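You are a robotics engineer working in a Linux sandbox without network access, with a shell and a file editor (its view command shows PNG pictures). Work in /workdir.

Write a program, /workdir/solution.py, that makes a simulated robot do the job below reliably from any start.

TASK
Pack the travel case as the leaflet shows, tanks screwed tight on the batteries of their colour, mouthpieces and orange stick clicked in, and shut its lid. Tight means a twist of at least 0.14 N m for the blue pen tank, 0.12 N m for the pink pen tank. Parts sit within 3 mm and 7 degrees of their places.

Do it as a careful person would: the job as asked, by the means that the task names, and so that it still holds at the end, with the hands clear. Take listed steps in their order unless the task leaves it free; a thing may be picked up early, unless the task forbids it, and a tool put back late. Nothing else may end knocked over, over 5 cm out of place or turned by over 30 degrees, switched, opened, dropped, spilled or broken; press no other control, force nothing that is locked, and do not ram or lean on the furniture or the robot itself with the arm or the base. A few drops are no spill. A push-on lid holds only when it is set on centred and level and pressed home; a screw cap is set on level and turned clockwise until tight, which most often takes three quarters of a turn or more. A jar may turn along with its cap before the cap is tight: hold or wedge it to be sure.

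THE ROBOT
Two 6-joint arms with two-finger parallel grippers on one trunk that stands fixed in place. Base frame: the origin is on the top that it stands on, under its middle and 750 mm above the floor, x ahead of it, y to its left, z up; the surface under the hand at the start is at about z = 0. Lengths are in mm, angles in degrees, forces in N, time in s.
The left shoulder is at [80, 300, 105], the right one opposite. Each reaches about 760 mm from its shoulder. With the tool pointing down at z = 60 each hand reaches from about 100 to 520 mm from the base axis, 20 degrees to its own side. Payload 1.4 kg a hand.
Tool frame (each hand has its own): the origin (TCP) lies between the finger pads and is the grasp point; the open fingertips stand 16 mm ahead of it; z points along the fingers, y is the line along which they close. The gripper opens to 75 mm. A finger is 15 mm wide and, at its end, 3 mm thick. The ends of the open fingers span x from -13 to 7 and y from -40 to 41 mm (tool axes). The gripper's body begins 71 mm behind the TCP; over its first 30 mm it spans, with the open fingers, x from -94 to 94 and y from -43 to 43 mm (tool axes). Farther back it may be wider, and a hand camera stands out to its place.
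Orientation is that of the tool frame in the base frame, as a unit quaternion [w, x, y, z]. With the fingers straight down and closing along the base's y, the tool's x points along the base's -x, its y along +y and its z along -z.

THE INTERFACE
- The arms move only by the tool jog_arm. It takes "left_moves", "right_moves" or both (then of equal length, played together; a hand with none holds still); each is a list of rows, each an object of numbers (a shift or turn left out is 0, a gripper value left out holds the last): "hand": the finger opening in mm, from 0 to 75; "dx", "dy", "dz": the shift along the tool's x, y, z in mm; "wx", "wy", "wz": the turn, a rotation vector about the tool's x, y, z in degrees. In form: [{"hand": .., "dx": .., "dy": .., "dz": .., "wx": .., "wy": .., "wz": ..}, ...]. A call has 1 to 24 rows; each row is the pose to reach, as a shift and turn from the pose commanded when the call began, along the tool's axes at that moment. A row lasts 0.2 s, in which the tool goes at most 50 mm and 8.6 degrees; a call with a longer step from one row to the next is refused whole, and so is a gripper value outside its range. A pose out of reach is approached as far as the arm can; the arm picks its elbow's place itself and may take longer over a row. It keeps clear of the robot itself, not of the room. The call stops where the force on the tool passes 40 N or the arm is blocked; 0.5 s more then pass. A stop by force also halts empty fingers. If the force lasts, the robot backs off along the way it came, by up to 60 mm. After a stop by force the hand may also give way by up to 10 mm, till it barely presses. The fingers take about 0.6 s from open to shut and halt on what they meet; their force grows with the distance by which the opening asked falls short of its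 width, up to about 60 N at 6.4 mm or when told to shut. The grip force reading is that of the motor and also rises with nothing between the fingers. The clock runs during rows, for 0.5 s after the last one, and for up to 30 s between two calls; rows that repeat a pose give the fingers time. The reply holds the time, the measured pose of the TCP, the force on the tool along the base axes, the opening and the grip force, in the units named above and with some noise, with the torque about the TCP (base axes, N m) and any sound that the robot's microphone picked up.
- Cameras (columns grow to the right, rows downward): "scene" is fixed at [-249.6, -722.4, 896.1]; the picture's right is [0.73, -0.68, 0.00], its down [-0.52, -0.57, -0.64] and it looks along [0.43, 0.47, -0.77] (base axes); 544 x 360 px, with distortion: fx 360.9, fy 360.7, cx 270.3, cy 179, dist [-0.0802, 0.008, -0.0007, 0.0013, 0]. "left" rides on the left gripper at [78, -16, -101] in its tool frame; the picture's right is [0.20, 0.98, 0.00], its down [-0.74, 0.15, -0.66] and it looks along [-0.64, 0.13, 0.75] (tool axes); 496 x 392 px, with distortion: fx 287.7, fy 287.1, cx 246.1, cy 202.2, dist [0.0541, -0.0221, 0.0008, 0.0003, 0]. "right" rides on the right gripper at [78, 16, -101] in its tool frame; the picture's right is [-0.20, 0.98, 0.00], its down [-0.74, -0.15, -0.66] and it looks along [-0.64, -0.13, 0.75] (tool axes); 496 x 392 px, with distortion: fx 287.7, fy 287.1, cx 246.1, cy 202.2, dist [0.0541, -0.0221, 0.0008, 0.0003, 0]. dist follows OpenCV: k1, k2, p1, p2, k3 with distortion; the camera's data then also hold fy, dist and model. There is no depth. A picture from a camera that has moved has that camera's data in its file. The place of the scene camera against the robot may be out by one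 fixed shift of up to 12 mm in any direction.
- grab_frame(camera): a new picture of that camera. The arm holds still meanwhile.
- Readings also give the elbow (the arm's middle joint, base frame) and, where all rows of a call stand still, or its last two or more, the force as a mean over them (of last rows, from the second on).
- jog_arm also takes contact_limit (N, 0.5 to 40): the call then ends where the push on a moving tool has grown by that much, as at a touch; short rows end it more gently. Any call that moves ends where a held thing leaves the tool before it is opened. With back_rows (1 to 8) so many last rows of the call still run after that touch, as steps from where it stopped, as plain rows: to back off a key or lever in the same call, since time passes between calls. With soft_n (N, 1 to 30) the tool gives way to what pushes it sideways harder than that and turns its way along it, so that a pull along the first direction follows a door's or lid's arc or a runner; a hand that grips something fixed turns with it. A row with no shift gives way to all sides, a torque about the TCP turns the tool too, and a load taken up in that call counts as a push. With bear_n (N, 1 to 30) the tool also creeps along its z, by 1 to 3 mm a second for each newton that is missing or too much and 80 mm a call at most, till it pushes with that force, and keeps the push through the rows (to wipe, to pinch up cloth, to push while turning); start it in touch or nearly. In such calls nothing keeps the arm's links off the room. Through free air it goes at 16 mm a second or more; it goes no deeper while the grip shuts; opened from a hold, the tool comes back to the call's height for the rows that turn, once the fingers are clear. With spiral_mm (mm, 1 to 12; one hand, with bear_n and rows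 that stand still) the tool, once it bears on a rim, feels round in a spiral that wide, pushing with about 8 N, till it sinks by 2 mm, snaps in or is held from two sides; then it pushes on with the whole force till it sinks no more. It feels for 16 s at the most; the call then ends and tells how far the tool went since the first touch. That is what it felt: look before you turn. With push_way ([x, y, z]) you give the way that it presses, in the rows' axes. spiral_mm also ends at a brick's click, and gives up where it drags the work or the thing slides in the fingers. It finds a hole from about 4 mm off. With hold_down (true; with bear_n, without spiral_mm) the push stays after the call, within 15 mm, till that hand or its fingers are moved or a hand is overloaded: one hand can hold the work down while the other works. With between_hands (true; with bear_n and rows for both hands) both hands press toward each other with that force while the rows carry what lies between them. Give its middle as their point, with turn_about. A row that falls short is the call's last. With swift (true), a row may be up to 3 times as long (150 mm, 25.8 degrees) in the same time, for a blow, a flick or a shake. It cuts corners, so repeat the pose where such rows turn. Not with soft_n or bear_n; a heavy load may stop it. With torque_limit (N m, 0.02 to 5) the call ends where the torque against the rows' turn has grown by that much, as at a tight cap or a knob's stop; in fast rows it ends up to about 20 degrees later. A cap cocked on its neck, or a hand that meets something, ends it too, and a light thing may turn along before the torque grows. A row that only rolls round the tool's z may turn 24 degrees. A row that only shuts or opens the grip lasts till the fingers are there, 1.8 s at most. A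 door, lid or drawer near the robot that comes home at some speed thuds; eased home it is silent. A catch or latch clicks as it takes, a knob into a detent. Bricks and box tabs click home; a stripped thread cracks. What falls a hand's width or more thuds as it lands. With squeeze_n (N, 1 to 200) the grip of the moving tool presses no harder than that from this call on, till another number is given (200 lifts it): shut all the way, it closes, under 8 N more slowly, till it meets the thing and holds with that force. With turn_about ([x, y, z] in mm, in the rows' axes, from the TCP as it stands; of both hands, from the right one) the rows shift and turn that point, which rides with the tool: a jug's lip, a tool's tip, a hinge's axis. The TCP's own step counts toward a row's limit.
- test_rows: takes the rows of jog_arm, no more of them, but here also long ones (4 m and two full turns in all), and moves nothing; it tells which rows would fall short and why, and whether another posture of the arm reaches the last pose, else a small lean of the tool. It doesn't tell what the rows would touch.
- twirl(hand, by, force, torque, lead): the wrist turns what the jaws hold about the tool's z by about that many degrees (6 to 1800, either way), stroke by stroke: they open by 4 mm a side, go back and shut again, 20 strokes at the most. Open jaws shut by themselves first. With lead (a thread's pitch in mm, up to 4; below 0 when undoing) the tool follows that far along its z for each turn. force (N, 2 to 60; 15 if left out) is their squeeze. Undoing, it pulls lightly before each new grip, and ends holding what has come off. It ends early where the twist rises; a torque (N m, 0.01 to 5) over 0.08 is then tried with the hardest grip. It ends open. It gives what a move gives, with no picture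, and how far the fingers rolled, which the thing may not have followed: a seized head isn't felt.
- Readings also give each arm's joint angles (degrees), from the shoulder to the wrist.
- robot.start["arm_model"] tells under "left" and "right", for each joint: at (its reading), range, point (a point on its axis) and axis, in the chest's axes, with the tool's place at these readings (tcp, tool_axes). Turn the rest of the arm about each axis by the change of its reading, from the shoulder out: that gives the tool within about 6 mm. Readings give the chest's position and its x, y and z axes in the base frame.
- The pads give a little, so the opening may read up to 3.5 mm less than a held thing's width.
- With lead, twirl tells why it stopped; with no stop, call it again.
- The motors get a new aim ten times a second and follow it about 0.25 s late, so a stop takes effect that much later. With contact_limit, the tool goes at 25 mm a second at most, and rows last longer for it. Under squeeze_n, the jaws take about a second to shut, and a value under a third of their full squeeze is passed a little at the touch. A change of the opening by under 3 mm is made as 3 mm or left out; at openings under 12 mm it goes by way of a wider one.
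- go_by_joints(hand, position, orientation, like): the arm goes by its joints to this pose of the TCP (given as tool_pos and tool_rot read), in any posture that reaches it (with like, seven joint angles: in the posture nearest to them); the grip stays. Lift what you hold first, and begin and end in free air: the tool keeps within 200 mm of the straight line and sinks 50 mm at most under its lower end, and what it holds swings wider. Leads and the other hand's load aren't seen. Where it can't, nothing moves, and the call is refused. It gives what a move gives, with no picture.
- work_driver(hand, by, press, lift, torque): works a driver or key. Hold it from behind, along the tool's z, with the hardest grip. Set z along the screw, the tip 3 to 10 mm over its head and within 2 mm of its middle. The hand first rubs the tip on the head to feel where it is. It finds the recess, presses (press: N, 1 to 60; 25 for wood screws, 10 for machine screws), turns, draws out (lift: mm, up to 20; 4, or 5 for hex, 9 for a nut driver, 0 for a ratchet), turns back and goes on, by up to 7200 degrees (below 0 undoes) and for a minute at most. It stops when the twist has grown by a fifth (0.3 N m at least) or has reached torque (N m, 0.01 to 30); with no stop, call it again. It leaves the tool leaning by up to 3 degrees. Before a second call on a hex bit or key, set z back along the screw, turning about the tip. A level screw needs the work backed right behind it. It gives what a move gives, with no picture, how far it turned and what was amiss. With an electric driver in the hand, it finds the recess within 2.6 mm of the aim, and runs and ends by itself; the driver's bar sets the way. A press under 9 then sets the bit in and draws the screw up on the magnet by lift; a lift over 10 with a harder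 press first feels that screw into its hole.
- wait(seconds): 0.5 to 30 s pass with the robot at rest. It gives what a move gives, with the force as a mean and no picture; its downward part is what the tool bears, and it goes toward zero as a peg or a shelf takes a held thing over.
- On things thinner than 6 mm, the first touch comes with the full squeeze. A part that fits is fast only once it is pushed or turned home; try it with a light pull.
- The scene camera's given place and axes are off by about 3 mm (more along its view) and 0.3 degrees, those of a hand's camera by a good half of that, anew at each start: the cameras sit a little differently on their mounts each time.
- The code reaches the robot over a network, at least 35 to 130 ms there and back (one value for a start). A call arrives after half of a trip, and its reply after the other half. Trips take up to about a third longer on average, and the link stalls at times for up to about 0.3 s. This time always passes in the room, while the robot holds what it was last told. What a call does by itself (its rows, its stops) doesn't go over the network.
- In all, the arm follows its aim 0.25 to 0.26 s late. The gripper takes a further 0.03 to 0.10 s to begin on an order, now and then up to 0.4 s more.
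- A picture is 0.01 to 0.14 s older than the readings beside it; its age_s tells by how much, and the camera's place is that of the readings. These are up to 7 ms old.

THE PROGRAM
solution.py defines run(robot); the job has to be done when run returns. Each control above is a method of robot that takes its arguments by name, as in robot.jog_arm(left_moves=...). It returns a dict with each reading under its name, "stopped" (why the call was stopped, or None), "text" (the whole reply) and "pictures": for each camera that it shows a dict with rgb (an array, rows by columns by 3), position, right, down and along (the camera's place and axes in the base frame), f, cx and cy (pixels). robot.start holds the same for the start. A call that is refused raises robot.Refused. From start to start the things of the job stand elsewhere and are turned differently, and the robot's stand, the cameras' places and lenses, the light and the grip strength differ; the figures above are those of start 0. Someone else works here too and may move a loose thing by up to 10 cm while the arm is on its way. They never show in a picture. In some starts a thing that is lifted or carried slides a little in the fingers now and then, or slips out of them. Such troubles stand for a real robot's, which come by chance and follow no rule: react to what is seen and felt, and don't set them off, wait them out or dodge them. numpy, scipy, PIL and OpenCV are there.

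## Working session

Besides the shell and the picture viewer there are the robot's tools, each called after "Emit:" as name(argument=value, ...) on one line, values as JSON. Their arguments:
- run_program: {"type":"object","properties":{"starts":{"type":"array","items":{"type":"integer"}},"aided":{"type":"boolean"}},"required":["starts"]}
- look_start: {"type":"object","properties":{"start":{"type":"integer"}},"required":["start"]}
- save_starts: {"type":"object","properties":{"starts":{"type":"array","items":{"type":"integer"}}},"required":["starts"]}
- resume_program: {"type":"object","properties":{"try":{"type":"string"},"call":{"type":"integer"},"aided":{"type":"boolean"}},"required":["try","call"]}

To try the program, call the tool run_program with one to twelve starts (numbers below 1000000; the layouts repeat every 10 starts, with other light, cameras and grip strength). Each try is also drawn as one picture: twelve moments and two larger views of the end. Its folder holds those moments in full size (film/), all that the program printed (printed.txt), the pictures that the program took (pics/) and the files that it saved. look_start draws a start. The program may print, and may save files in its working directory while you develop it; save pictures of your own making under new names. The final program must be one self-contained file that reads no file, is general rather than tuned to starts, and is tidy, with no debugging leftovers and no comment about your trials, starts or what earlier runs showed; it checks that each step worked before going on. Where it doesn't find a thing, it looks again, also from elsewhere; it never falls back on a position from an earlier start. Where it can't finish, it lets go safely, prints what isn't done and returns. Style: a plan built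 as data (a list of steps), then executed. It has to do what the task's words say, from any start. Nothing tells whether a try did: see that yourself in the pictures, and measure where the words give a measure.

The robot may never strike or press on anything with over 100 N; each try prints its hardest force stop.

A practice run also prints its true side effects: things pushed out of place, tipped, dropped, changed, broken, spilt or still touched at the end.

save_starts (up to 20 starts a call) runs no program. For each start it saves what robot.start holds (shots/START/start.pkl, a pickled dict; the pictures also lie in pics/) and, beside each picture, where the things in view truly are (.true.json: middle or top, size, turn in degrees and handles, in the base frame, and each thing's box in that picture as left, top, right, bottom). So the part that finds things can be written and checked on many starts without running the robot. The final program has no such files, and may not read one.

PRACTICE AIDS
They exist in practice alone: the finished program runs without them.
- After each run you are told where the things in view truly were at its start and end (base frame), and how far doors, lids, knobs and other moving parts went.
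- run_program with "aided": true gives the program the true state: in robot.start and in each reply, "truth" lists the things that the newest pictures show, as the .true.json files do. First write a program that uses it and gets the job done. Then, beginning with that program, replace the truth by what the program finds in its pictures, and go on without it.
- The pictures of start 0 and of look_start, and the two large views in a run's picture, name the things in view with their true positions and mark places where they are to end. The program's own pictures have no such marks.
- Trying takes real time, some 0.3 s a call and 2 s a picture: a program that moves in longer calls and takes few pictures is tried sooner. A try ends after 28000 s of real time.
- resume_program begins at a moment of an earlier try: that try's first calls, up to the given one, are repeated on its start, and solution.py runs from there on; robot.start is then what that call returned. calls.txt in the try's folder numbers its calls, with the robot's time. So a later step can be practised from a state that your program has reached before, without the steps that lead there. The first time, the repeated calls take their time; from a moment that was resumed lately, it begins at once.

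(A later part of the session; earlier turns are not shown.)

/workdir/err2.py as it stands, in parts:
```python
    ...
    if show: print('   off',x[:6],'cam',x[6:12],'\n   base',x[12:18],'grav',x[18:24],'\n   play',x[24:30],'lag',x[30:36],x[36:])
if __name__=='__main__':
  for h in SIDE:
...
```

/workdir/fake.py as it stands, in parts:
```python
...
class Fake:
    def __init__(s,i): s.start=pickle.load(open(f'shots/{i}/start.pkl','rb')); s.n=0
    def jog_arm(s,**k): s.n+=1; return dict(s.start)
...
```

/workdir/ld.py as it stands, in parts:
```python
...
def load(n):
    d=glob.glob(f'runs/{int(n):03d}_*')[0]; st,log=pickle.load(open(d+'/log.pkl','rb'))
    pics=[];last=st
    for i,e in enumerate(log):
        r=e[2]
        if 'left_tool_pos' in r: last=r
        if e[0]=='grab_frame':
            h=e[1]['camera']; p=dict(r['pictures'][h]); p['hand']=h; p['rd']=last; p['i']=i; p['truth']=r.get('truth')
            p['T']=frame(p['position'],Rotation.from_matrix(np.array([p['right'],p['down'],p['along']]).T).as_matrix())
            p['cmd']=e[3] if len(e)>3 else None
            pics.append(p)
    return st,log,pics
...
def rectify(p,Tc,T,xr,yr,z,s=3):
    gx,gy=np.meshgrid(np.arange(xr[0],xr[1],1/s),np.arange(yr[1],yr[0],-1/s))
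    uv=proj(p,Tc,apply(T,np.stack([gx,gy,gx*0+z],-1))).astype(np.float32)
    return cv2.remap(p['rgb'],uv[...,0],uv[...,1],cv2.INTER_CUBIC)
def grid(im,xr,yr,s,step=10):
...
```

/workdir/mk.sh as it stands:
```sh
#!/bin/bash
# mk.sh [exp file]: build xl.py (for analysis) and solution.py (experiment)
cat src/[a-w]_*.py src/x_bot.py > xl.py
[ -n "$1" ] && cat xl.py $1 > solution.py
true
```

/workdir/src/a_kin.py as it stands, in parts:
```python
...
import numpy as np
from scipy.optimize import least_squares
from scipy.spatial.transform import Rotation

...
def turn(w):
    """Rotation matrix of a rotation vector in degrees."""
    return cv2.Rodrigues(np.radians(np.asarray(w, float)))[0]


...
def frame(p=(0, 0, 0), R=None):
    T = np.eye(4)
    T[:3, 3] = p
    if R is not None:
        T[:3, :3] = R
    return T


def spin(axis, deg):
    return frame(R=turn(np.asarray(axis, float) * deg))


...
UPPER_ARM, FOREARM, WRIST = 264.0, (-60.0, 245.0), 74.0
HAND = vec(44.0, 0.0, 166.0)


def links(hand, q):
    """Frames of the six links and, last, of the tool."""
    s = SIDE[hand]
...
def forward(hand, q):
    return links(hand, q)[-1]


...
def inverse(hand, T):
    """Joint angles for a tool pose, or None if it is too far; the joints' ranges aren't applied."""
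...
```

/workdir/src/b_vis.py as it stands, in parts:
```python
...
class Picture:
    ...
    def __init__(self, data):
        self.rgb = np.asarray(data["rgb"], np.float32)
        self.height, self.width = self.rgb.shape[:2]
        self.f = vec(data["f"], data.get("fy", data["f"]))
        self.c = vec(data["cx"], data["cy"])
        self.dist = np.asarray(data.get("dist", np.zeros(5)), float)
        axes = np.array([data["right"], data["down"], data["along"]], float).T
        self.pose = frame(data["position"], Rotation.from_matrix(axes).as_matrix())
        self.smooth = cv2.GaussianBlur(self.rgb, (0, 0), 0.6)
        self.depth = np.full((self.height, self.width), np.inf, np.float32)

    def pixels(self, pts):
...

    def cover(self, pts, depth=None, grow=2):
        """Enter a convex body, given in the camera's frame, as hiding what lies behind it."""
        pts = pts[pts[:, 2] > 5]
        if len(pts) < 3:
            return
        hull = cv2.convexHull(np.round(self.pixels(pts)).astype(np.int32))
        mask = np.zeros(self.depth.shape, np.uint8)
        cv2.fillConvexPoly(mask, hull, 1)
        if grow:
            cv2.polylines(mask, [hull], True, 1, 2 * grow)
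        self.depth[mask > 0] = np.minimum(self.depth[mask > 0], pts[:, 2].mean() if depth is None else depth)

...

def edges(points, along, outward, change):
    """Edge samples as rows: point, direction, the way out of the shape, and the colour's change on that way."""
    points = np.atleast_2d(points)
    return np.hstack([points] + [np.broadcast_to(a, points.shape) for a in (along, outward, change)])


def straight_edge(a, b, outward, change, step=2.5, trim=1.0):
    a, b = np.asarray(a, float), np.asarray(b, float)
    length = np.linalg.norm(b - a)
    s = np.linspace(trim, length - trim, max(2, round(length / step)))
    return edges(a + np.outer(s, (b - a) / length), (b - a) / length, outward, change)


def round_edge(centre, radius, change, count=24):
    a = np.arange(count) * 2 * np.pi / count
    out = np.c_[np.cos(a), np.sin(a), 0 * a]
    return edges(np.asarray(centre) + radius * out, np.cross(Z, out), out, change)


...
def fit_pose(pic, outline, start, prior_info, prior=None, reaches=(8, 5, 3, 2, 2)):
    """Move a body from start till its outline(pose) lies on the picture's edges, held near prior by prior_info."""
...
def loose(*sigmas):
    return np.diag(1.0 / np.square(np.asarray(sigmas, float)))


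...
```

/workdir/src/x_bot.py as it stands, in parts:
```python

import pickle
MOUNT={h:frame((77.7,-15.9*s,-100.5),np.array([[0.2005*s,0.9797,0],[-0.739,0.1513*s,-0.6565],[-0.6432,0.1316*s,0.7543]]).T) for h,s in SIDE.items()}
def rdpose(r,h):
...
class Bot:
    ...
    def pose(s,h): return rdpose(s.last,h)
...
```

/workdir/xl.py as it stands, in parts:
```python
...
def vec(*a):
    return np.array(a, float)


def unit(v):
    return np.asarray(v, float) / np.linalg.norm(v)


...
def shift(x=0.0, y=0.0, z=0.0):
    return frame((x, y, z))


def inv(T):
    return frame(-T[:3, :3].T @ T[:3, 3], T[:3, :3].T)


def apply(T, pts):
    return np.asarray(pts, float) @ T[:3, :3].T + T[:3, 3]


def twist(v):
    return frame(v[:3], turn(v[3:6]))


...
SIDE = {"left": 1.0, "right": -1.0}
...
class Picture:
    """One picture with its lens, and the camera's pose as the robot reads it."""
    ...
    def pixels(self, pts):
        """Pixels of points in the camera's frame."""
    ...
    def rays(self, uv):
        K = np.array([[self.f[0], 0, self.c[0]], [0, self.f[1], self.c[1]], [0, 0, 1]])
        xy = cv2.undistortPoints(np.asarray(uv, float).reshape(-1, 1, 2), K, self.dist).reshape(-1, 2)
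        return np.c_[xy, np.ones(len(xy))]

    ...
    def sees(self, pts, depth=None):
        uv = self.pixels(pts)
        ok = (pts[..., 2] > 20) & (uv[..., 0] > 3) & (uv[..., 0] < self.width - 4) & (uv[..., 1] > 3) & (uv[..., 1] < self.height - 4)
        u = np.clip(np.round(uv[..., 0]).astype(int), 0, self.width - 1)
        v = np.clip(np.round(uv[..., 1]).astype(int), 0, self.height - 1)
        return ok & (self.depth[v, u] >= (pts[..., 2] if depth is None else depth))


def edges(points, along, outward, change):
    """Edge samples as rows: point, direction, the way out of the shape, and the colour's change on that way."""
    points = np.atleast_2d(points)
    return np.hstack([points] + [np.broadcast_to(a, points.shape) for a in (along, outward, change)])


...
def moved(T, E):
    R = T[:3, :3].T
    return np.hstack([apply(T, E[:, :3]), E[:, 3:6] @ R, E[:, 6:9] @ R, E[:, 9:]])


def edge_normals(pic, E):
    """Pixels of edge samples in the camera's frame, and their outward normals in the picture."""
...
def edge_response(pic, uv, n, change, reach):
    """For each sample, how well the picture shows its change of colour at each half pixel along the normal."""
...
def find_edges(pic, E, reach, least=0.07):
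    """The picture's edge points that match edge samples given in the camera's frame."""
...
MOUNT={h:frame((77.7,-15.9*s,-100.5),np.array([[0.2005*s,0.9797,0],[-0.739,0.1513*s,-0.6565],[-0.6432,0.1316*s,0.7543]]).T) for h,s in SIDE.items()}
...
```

View /workdir/v/a.png

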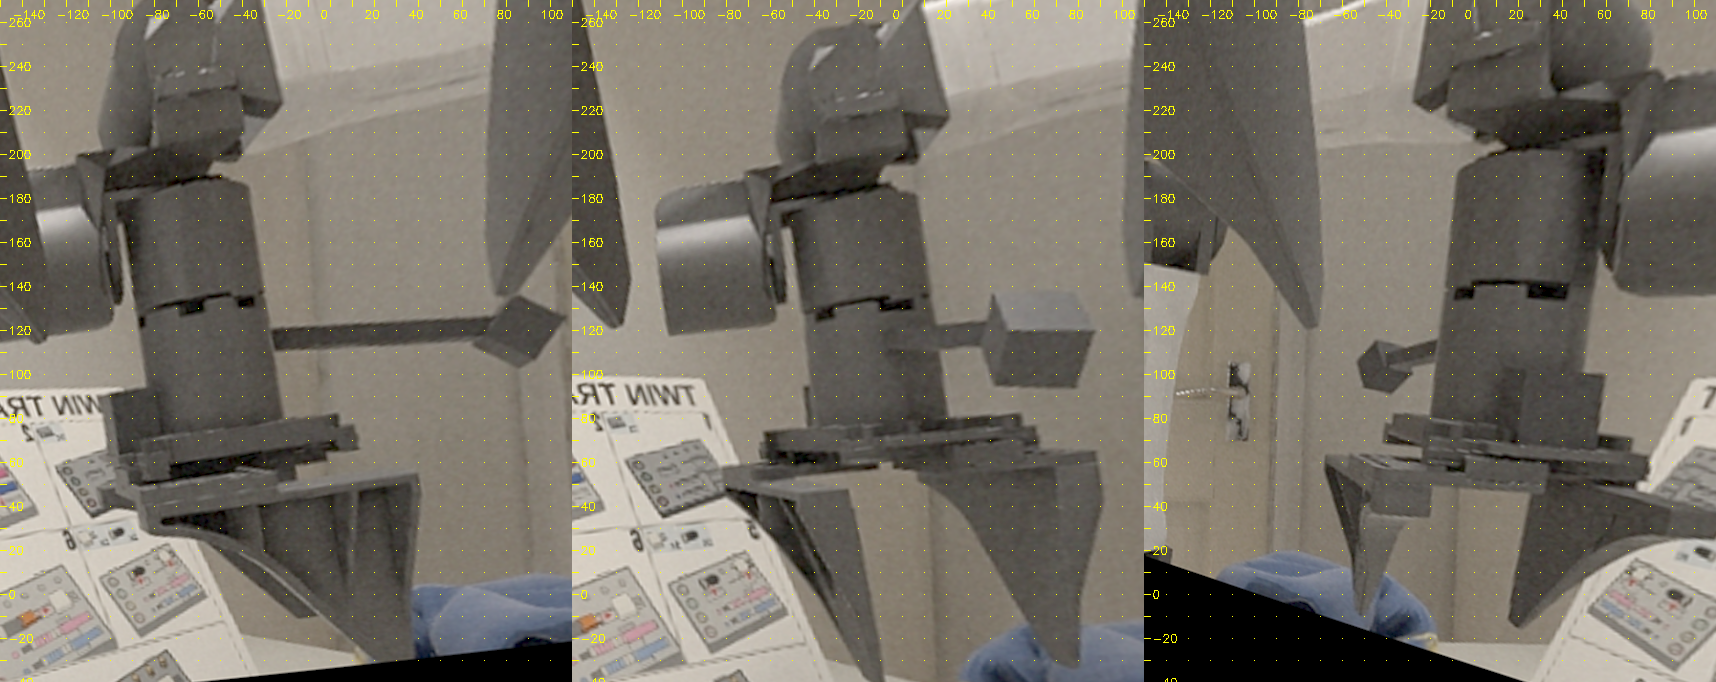

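View /workdir/v/b.png

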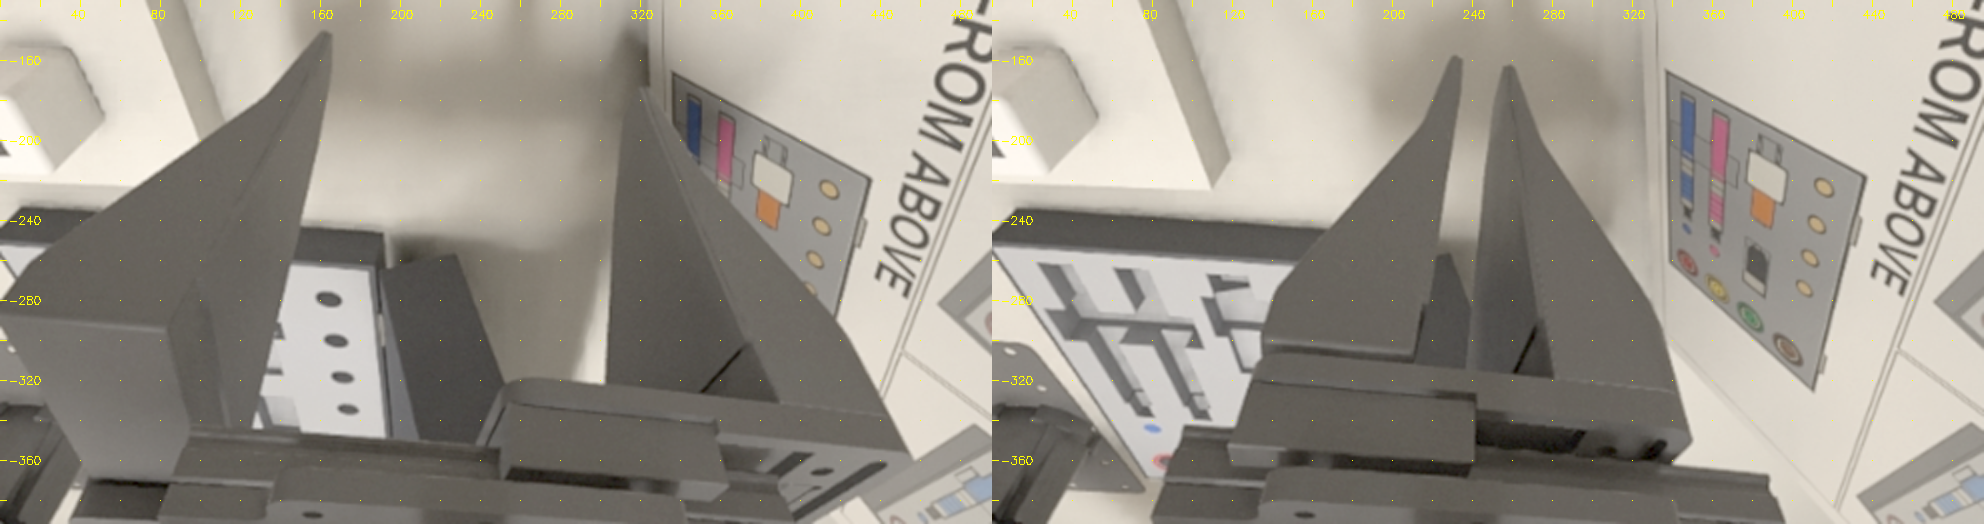

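```bash
cd /workdir
cat > fing.py <<'E'
from ld import *
st,log,P=load(9); pic=Picture(P[0]); M=MOUNT['left']
def tri(obs):
    def r(p): return np.concatenate([pic.pixels(apply(inv(M),vec(p[0],s*(p[1]+w),p[2])))-uv for s,w,uv in obs])
    o=least_squares(r,[0,0,0]); return o.x.round(1),np.abs(o.fun).max().round(1)
print('tip',tri([(-1,37.5,(163,146)),(1,37.5,(321,174)),(-1,5,(231,158)),(1,5,(258,163))]))
print('kink',tri([(-1,37.5,(133,178)),(1,37.5,(343,206)),(-1,5,(215,192)),(1,5,(273,202))]))
print('sh',tri([(-1,37.5,(18,262)),(1,37.5,(420,292)),(-1,5,(143,273)),(1,5,(328,280))]))
print('base+',tri([(1,37.5,(441,336)),(1,5,(340,325))]),tri([(1,37.5,(389,329)),(1,5,(280,318))]))
print('base-',tri([(-1,37.5,(0,285)),(-1,5,(135,301))]),tri([(-1,37.5,(83,293)),(-1,5,(210,307))]))
print('back kink',tri([(-1,37.5,(163,180)),(1,37.5,(310,207)),(1,5,(250,195))]))
def onface(uv,s,w):
    d=M[:3,:3]@pic.rays(uv)[0]; k=(s*w-M[1,3])/d[1]; return (M[:3,3]+k*d).round(1)
for uv in ((317,175),(310,207),(306,260),(303,320),(389,329),(372,300),(350,325)): print(uv,onface(uv,1,37.5))
print(tri([(1,37.5,(250,321)),(1,5,(135,307))]))
E
python3 fing.py
```

```text
tip (array([-0.6,  2.6, 23.3]), np.float64(2.5))
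kink (array([-2. ,  8.8, -2.3]), np.float64(4.7))
sh (array([ -4.5,  28.4, -43.7]), np.float64(11.9))
base+ (array([  1.3,  23. , -59.4]), np.float64(0.4)) (array([  4.2,   3.8, -60.8]), np.float64(0.7))
base- (array([  2. ,  25.9, -58.5]), np.float64(1.9)) (array([  3.9,   5.8, -59.5]), np.float64(1.0))
back kink (array([-16.4,   1.2,  15.9]), np.float64(2.1))
(317, 175) [-0.5 37.5 21.3]
(310, 207) [-15.2  37.5  12.6]
(306, 260) [-32.   37.5  -9.4]
(303, 320) [-47.8  37.5 -32.8]
(389, 329) [  9.1  37.5 -63.2]
(372, 300) [  6.6  37.5 -53.3]
(350, 325) [ -9.   37.5 -53.6]
(array([ -1.8, -35.9, -59.1]), np.float64(1.6))
```

Emit:
save_starts(starts=[10,11,12,13,14,15,16,17,18,19,20,21,22,23,24,25,26,27,28,29])

```text
shots/10: start.pkl, pics/000_scene.true.json, pics/000_right.true.json, pics/000_left.true.json
shots/11: start.pkl, pics/000_scene.true.json, pics/000_right.true.json, pics/000_left.true.json
shots/12: start.pkl, pics/000_scene.true.json, pics/000_right.true.json, pics/000_left.true.json
shots/13: start.pkl, pics/000_scene.true.json, pics/000_right.true.json, pics/000_left.true.json
shots/14: start.pkl, pics/000_scene.true.json, pics/000_right.true.json, pics/000_left.true.json
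shots/15: start.pkl, pics/000_scene.true.json, pics/000_right.true.json, pics/000_left.true.json
shots/16: start.pkl, pics/000_scene.true.json, pics/000_right.true.json, pics/000_left.true.json
shots/17: start.pkl, pics/000_scene.true.json, pics/000_right.true.json, pics/000_left.true.json
shots/18: start.pkl, pics/000_scene.true.json, pics/000_right.true.json, pics/000_left.true.json
shots/19: start.pkl, pics/000_scene.true.json, pics/000_right.true.json, pics/000_left.true.json
shots/20: start.pkl, pics/000_scene.true.json, pics/000_right.true.json, pics/000_left.true.json
shots/21: start.pkl, pics/000_scene.true.json, pics/000_right.true.json, pics/000_left.true.json
shots/22: start.pkl, pics/000_scene.true.json, pics/000_right.true.json, pics/000_left.true.json
shots/23: start.pkl, pics/000_scene.true.json, pics/000_right.true.json, pics/000_left.true.json
shots/24: start.pkl, pics/000_scene.true.json, pics/000_right.true.json, pics/000_left.true.json
shots/25: start.pkl, pics/000_scene.true.json, pics/000_right.true.json, pics/000_left.true.json
shots/26: start.pkl, pics/000_scene.true.json, pics/000_right.true.json, pics/000_left.true.json
shots/27: start.pkl, pics/000_scene.true.json, pics/000_right.true.json, pics/000_left.true.json
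shots/28: start.pkl, pics/000_scene.true.json, pics/000_right.true.json, pics/000_left.true.json
shots/29: start.pkl, pics/000_scene.true.json, pics/000_right.true.json, pics/000_left.true.json
```

```bash
cd /workdir; cat > fing2.py <<'E'
from ld import *
st,log,P=load(9)
V=[(('1',p['hand']),Picture(p),p['rd'][p['hand']+'_gripper_width']) for p in P[:14]]
for i in range(30):
    d=pickle.load(open(f'shots/{i}/start.pkl','rb'))
    for h in SIDE: V.append(((str(i),h),Picture(d['pictures'][h]),75.))
keys=sorted({v[0] for v in V}); W=vec(1,1,1)
F0=dict(x1=2,t1=2.2,z1=18,t6=0,x2=2,t2=7.5,z2=-4,x3=2,t3=26,z3=-42,x4=-14,t4=0,z4=12,x5=-47,t5=0,x7=6,t7=1.5,k=1.0)
def model(F,w,eye):
    g=type('o',(),F); E=[]
    for s in (1,-1):
        def pt(x,t,z): return vec(x,s*(g.k*w/2+t),z)
        def seg(a,b,n,out,f0=.12,f1=.88): E.append(edges(a+np.outer(np.linspace(f0,f1,n),b-a),unit(b-a),out,W))
        T1,T0,K,S=pt(g.x1,g.t1,g.z1),pt(g.x1,g.t6,g.z1),pt(g.x2,g.t2,g.z2),pt(g.x3,g.t3,g.z3)
        seg(T1,K,8,s*Y); seg(K,S,16,s*Y); seg(T0,T1,3,Z,.3,.7)
        gap=w/2-s*eye[1]
        if gap>6:
            B=pt(g.x4,g.t4,g.z4); seg(T0,B,6,-s*Y,.2,.8); seg(B,pt(g.x5,g.t5,-35),16,-s*Y)
        elif gap<-3 and w>5: seg(T0,pt(g.x7,g.t7,-50),16,-s*Y,.05,.8)
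    return np.vstack(E)
fk=list(F0); x=np.array([F0[k] for k in fk],float); x0=x.copy(); n=len(x); m=np.zeros((len(keys),6))
for k,pic,w in V:
    if w<75: continue
    E=model(F0,w,MOUNT[k[1]][:3,3]); best=(-1,None)
    for dx in np.arange(-6,6.1,1.5):
      for dy in np.arange(-6,6.1,1.5):
        for dz in (-6,-3,0,3,6):
            e=moved(inv(MOUNT[k[1]]@shift(dx,dy,dz)),E); uv,nr=edge_normals(pic,e); s,sl,c=edge_response(pic,uv,nr,e[:,9:],1.5); sc=np.clip(c.max(1),0,.3).sum()
            if sc>best[0]: best=(sc,(dx,dy,dz))
    m[keys.index(k),:3]=best[1]
sig=vec(1.5,1.5,2.5,.2,.2,.2)
for it,reach in enumerate((7,6,5,4,4,3,3,2,2,2,2,2)):
    H=np.zeros((n+m.size,)*2); g=np.zeros(len(H)); ms=[]
    for k,pic,w in V:
        j=keys.index(k); M=MOUNT[k[1]]; eye=M[:3,3]; T=inv(M@twist(m[j])); E=model(dict(zip(fk,x)),w,eye)
        t,nr,wt=find_edges(pic,moved(T,E),reach); uv=pic.pixels(apply(T,E[:,:3])); wt=wt*pic.sees(apply(T,E[:,:3]))
        J=np.array([np.sum((pic.pixels(apply(T,model(dict(zip(fk,x+.01*e)),w,eye)[:,:3]))-uv)*nr,1)/.01 for e in np.eye(n)]+[np.sum((pic.pixels(apply(inv(M@twist(m[j]+.01*e)),E[:,:3]))-uv)*nr,1)/.01 for e in np.eye(6)]).T
        r=np.sum((t-uv)*nr,1); wt=wt/(1+(r/(.3*reach))**2)**2/.25; idx=np.r_[np.arange(n),n+6*j+np.arange(6)]
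        H[np.ix_(idx,idx)]+=J.T@(J*wt[:,None]); g[idx]+=J.T@(wt*r); ms.append(r[wt>.8])
    pr=np.r_[np.full(n-1,1/9.),1e4,np.tile(1/sig**2,len(keys))]; H+=np.diag(pr); g-=pr*np.r_[x-x0,m.ravel()]
    d=np.linalg.solve(H,g); x+=d[:n]; m+=d[n:].reshape(m.shape)
print(np.concatenate(ms).std(),{k:round(float(v),2) for k,v in zip(fk,x)})
for h in SIDE:
    a=m[[k[1]==h for k in keys]]; print(h,a.mean(0),a.std(0),m[keys.index(('1',h))])
print(np.array([len(a) for a in ms]))
E
python3 fing2.py
```

```text
0.18808277991449926 {'x1': 5.52, 't1': 2.87, 'z1': 16.26, 't6': 0.08, 'x2': 5.85, 't2': 7.48, 'z2': -11.22, 'x3': 5.74, 't3': 21.31, 'z3': -44.0, 'x4': -7.72, 't4': -0.32, 'z4': 14.65, 'x5': -51.91, 't5': 2.36, 'x7': 4.36, 't7': 2.24, 'k': 1.0}
left [-0.08  0.15  0.42 -0.02  0.05  0.04] [1.2  1.05 2.17 0.1  0.08 0.12] [ 1.03 -0.11 -3.16  0.1   0.24  0.04]
right [-0.1  -0.1  -0.18  0.02  0.06  0.08] [1.17 1.01 1.98 0.05 0.07 0.1 ] [-1.27  0.77  2.2  -0.05 -0.05  0.15]
[78 82 90 75 83 77  4 92 87 87 70 76 78  5 91 89 96 47 97 97 88 61 97 93 94 92 86 97 89 96 95 57 98 45 90 86 96 50 95 97 84 60 98 92 96 93 83 93 89 97 93 60 97 48 93 89
 95 47 95 96 88 52 96 93 96 95 88 98 89 96 94 58 96 46]
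```

```bash
cd /workdir
python3 - <<'E'
s=open('src/a_kin.py').read()
s=s.replace("from scipy.optimize import least_squares\n","from scipy.spatial import ConvexHull\n")
s=s.replace('''HAND = vec(44.0, 0.0, 166.0)
''','''HAND = vec(44.0, 0.0, 166.0)
MOUNT = {hand: frame((77.7, -15.9 * s, -100.5), Rotation.from_matrix(np.array(
    [[0.2005 * s, 0.9797, 0], [-0.739, 0.1513 * s, -0.6565], [-0.6432, 0.1316 * s, 0.7543]]).T).as_matrix())
    for hand, s in SIDE.items()}
''')
open('src/a_kin.py','w').write(s)
s=open('src/x_bot.py').read()
s='\n'.join(l for l in s.split('\n') if not l.startswith('MOUNT=')).replace('import pickle','import pickle\nfrom scipy.optimize import least_squares')
open('src/x_bot.py','w').write(s)
s=open('src/b_vis.py').read()
a=s.index('    def cover(self'); b=s.index('def edges(')
s=s[:a]+'''    def frames(self, pts):
        """Which points of the camera's frame lie inside the picture."""
        uv = self.pixels(pts)
        return (pts[..., 2] > 20) & (uv > 3).all(-1) & (uv[..., 0] < self.width - 4) & (uv[..., 1] < self.height - 4)


'''+s[b:]
s=s.replace("        self.depth = np.full((self.height, self.width), np.inf, np.float32)\n","")
open('src/b_vis.py','w').write(s)
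E
cat > src/c_shapes.py <<'E'


# ---------------------------------------------------------------- shapes

class Solid:
    """A convex body, kept as its corners and its bounding planes."""

    def __init__(self, corners, planes=None):
        self.corners = np.asarray(corners, float)
        if planes is None:
            planes = np.unique(ConvexHull(self.corners).equations.round(5), axis=0)
        self.planes = planes

    def at(self, T):
        normals = self.planes[:, :3] @ T[:3, :3].T
        return Solid(apply(T, self.corners), np.c_[normals, self.planes[:, 3] - normals @ T[:3, 3]])

    def gap(self, pts):
        """A lower bound of the distance to each point; below zero inside."""
        return (pts @ self.planes[:, :3].T + self.planes[:, 3]).max(-1)

    def hides(self, pts, eye, grow):
        near = pts @ self.planes[:, :3].T + self.planes[:, 3] - grow
        far = self.planes[:, :3] @ eye + self.planes[:, 3] - grow
        cut = near / np.where(np.abs(near - far) < 1e-9, 1e-9, near - far)
        enter = np.where(near > 0, cut, 0).max(1)
        leave = np.where(far > 0, cut, 1).min(1)
        return (enter < leave) & ~((near > 0) & (far > 0)).any(1)


def box(x, y, z):
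    return Solid([(a, b, c) for a in x for b in y for c in z])


def drum(z0, z1, r0, r1):
    a = np.arange(12) * np.pi / 6
    return Solid(np.vstack([np.c_[r * np.cos(a), r * np.sin(a), 0 * a + z] for r, z in ((r0, z0), (r1, z1))]))


def unhidden(E, eye, solids, grow):
    for solid in solids:
        E = E[~solid.hides(E[:, :3], eye, grow)]
    return E


NO_EDGES = np.zeros((0, 12))
ANY, LIGHTER = vec(0, 0, 0), vec(1, 1, 1)


class Round:
    """A turned part along its z: sections (z0, z1, r0, r1, change at its outline), lines round it, and a bore on top."""

    def __init__(self, sections, lines=(), bore=None):
        self.sections, self.lines, self.bore = sections, lines, bore
        self.length = sections[-1][1]
        self.solids = [drum(*s[:4]) for s in sections]

    def outline(self, eye):
        far, way = max(math.hypot(eye[0], eye[1]), 1e-6), math.atan2(eye[1], eye[0])
        found = [NO_EDGES]

        def arc(z, r, near, outward, change):
            half = math.acos(min(r / far, 1.0))
            span = 0.85 * (half if near else np.pi - half)
            a = way + (0 if near else np.pi) + np.linspace(-span, span, max(3, round(span * r * 1.3)))
            out = np.c_[np.cos(a), np.sin(a), 0 * a]
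            found.append(edges(r * out + z * Z, np.cross(Z, out), out if outward is None else outward, change))

        for i, (z0, z1, r0, r1, change) in enumerate(self.sections):
            if change is None:
                continue
            if far > max(r0, r1) + 1 and z1 - z0 > 2.5:
                lean = (r1 - r0) / (z1 - z0) * (eye[2] - z0)
                for side in (-1, 1):
                    a = way + side * math.acos(np.clip((r0 + lean) / far, -1, 1))
                    out = vec(math.cos(a), math.sin(a), 0)
                    found.append(straight_edge(r0 * out + z0 * Z, r1 * out + z1 * Z, out, change, 1.5, 0.8))
            below = self.sections[i - 1][3] if i else 0
            above = self.sections[i + 1][2] if i + 1 < len(self.sections) else 0
            if r0 > below + 1:
                arc(z0, r0, eye[2] > z0, None, change)
            if r1 > above + 1:
                arc(z1, r1, eye[2] < z1, None, change)
        for z, r, change in self.lines:
            arc(z, r, True, Z, change)
        if self.bore and eye[2] > self.length:
            found.append(round_edge(self.length * Z, self.bore, ANY, 14))
        return unhidden(np.vstack(found), eye, self.solids, -0.25)


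def slab_outline(eye, half_x, half_y, z0, z1, change, bevel=0.0, step=1.5):
    """The edges of an upright box that stand against what lies behind it."""
    half, middle = vec(half_x, half_y, (z1 - z0) / 2), Z * (z0 + z1) / 2
    found = [NO_EDGES]
    for k in range(3):
        i, j = (k + 1) % 3, (k + 2) % 3
        for a in (-1, 1):
            for b in (-1, 1):
                if (a * (eye - middle)[i] > half[i]) == (b * (eye - middle)[j] > half[j]):
                    continue
                along, corner = np.eye(3)[k], np.eye(3)[i] * a + np.eye(3)[j] * b
                centre = middle + corner * (half - bevel)
                out = unit(np.cross(along, eye - centre))
                out = out if out @ corner > 0 else -out
                run = along * (half[k] - bevel)
                found.append(straight_edge(centre + out * bevel - run, centre + out * bevel + run, out, change, step))
    return np.vstack(found)


def rim_edges(corners, z, change, step=2.5):
    """The sides of a flat outline whose corners run counter-clockwise."""
    pts = [vec(x, y, z) for x, y in corners]
    return np.vstack([straight_edge(a, b, np.cross(unit(b - a), Z), change, step)
                      for a, b in zip(pts, pts[1:] + pts[:1]) if np.linalg.norm(b - a) > 2.4])


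def oblong(x, y, half_x, half_y):
    return [(x - half_x, y - half_y), (x + half_x, y - half_y), (x + half_x, y + half_y), (x - half_x, y + half_y)]


class Block:
    """A square part along its z: boxes (half x, half y, z0, z1, bevel, change at its outline), and a slot on top."""

    def __init__(self, boxes, slot=None):
        self.boxes, self.slot = boxes, slot
        self.length = boxes[-1][3]
        self.solids = [box((-x, x), (-y, y), (z0, z1)) for x, y, z0, z1, _, _ in boxes]

    def outline(self, eye):
        found = [NO_EDGES]
        for i, (x, y, z0, z1, bevel, change) in enumerate(self.boxes):
            if change is not None:
                E = slab_outline(eye, x, y, z0, z1, change, bevel)
                found.append(unhidden(E, eye, self.solids[:i] + self.solids[i + 1:], 0.3))
        if self.slot and eye[2] > self.length:
            found.append(rim_edges(oblong(0, 0, *self.slot), self.length, LIGHTER, 1.2))
        return np.vstack(found)


# ---------------------------------------------------------------- the hand as its own camera sees it

def finger_solids(opening):
    found = []
    for s in (-1, 1):
        def corners(*pts):
            return Solid([(x, s * (opening / 2 + t), z) for x, t, z in pts])
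        kink = [(5.9, 0, -11), (5.9, 7.5, -11), (-31, 0, -11), (-31, 7.5, -11)]
        found += [corners((5.5, 0, 16.3), (5.5, 2.9, 16.3), (-7.5, 0, 16), (-7.5, 2.5, 16), *kink),
                  corners((6, 1, -56), (6, 26, -56), (-72, 1, -56), (-72, 26, -56), *kink)]
    return found


def finger_edges(opening, eye):
    found = []
    for s in (-1, 1):
        def side(a, b, outward, step, trim):
            a, b = (vec(x, s * (opening / 2 + t), z) for x, t, z in (a, b))
            found.append(straight_edge(a, b, outward, LIGHTER, step, trim))
        tip_in, tip_out, kink, heel = (5.52, 0.08, 16.26), (5.52, 2.87, 16.26), (5.85, 7.48, -11.22), (-7.72, -0.32, 14.65)
        side(tip_out, kink, s * Y, 3, 3)
        side(kink, (5.74, 21.31, -44), s * Y, 2.2, 4)
        side(tip_in, tip_out, Z, 0.9, 0.85)
        if opening / 2 - s * eye[1] > 6:
            side(tip_in, heel, -s * Y, 2.2, 2.6)
            side(heel, (-51.91, 2.36, -35), -s * Y, 4, 8)
    return np.vstack(found)


RAIL = box((-95, 10), (-90, 90), (-76, -53))
E
./mk.sh
cat > hold1.py <<'E'
from ld import *
BL,PK,BK,OR,BR=vec(1,.8,.4),vec(.4,1,.7),LIGHTER,vec(0,.6,1),vec(-.2,.2,1)
def batt(c): return Round([(0,58,7,7,c),(58,70,7,7,ANY),(70,74,3,3,None)])
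def tank(c): return Round([(0,36,7,7,c),(36,45,7,7,ANY)],bore=3.1)
def refill(c): return Round([(0,20,9.3,9.3,c),(20,28,9.3,9.3,None),(30,41,7,7,c),(41,46,3.5,3.5,c)])
mouth=Round([(0,6,3,3,BK),(6,20,4.3,4.3,BK)]); coil=Round([(0,26,5.5,5.5,BR)])
PEN=[(batt(BL),shift(-70,45,4)),(batt(PK),shift(-20,45,4)),(tank(PK),shift(-70,-2,8)),(tank(BL),shift(-20,-2,8)),(mouth,shift(-70,-50,14)),(mouth,shift(-20,-50,14)),
 (Block([(15,11,16,46,2,ANY)],(6,2.5)),shift(55,35,4)),(Block([(9,5,10,38,1,OR)]),shift(55,-40,10))]
REF=[(refill(c),shift(x,48,4)) for x,c in ((-69,vec(1,.3,.6)),(-23,vec(0,.2,1)),(23,LIGHTER),(69,vec(.2,1,1)))]+[(coil,shift(x,-1,5)) for x in (-69,-23,23,69)]+[(Round([(0,4,4,4,None),(4,10,6,10,BK),(10,40,10,10,BK),(40,50,10.5,10.5,ANY)]),shift(-25,-50,21)@spin(Y,90))]
def outl(pic,h,parts,top,T,w=75):
    eye=inv(T)[:3,3]; out=[]; S=[[s.at(L) for s in sh.solids] for sh,L in parts]
    for i,(sh,L) in enumerate(parts):
        E=moved(L,sh.outline(apply(inv(L),eye))); E=E[E[:,2]>top+1]
        out.append(unhidden(E,eye,sum(S[:i]+S[i+1:],[]),1))
    E=np.vstack(out); E=E[pic.frames(apply(T,E[:,:3]))]
    return unhidden(E,eye,[s.at(inv(T)@inv(MOUNT[h])) for s in finger_solids(w)+[RAIL]],3)
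def search2(pic,E,pose):
    best=(-1,None); e=E[np.abs(E[:,9:]).sum(1)>0][::2]
    for rx in np.arange(-9,9.1,.6):
        for ry in np.arange(-9,9.1,.6):
            T=frame(R=turn((rx,ry,0)))@pose; m=moved(T,e); uv,n=edge_normals(pic,m)
            s,sl,c=edge_response(pic,uv,n,m[:,9:],3); sc=(np.clip(c.max(1),0,.3)*pic.frames(m[:,:3])).sum()
            if sc>best[0]: best=(sc,T)
    return best[1]
if __name__=='__main__':
    P6=load(6)[2]; P9=load(9)[2]; out=[]
    for p,kind in [(p,'ref') for p in P6[:10]+P9[23:]]+[(p,'pen') for p in P6[36:58]+P9[14:23]]:
        parts,top,T0=(PEN,20,shift(170,40)@spin(Z,-90)) if kind=='pen' else (REF,14,shift(166,-490)@spin(Z,-109))
        pic=Picture(p); h=p['hand']; T=inv(pic.pose)@T0
        if h=='left':
            q=inverse(h,pic.pose@inv(MOUNT[h])); T=inv(forward(h,q+vec(-2.4,1,0,4.5,-1,-4))@MOUNT[h])@T0
        T=search2(pic,outl(pic,h,parts,top,T),T)
        f=fit_pose(pic,lambda T:outl(pic,h,parts,top,T),T,loose(10,10,10,3,3,3),reaches=(8,6,5,4,3,3,2,2))
        out.append((kind,p,f.pose,f.share))
    print([round(o[3],2) for o in out]); pickle.dump(out,open('hold_v.pkl','wb'))
E
python3 hold1.py; cat > prof.py <<'E'
from hold1 import *
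V=pickle.load(open('hold_v.pkl','rb')); ims=[]
for kind,parts,ids in (('pen',PEN,(0,1,2,3,4,6,7)),('ref',REF,(0,2,5,8))):
  for k in ids:
    sh,L=parts[k]; c=[]
    for kk,p,T,s in V:
        if kk!=kind or s<.6: continue
        eye=inv(T@L)[:3,3]; pic=Picture(p); mid=apply(T@L,np.array([[0,0,sh.length*.4],[0,0,sh.length+5]]))
        if pic.frames(mid).all() and not any(s.hides(apply(MOUNT[p['hand']],mid),MOUNT[p['hand']][:3,3],10).any() for s in finger_solids(75)+[RAIL]):
            c.append((math.hypot(*eye[:2])**1.5/np.linalg.norm(eye-Z*sh.length/2)**2.2,p,T,eye))
    _,p,T,eye=max(c,key=lambda a:a[0]); a=math.degrees(math.atan2(eye[1],eye[0])); w=22 if k==6 else 14
    Pl=L@spin(Z,a+90)@spin(X,90); xr,yr=(-w,w),(-4,82)
    im=rectify(p,np.eye(4),T@Pl,xr,yr,0,6); ims.append(grid((255*(im/255.)**.7).astype(np.uint8),xr,yr,6,5)); print(k,'elev %.0f'%math.degrees(math.atan2(eye[2]-sh.length/2,math.hypot(*eye[:2]))),end='; ')
cv2.imwrite('v/a.png',np.hstack(ims)[:,:,::-1])
E
python3 prof.py
```

```text
[0.84, 0.79, 0.73, 0.74, 0.6, 0.71, 0.69, 0.68, 0.64, 0.63, 0.52, 0.6, 0.55, 0.47, 0.41, 0.52, 0.56, 0.72, 0.57, 0.47, 0.49, 0.56, 0.83, 0.81, 0.92, 0.72, 0.81, 0.65, 0.58, 0.67, 0.95, 0.78, 0.6, 0.72, 0.66, 0.62, 0.61, 0.7, 0.65, 0.49, 0.62, 0.68, 0.74, 0.76, 0.75, 0.58, 0.75]
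0 elev 46; 1 elev 42; 2 elev 40; 3 elev 43; 4 elev 51; 6 elev 34; 7 elev 32; 0 elev 52; 2 elev 46; 5 elev 44; 8 elev 11; 
```

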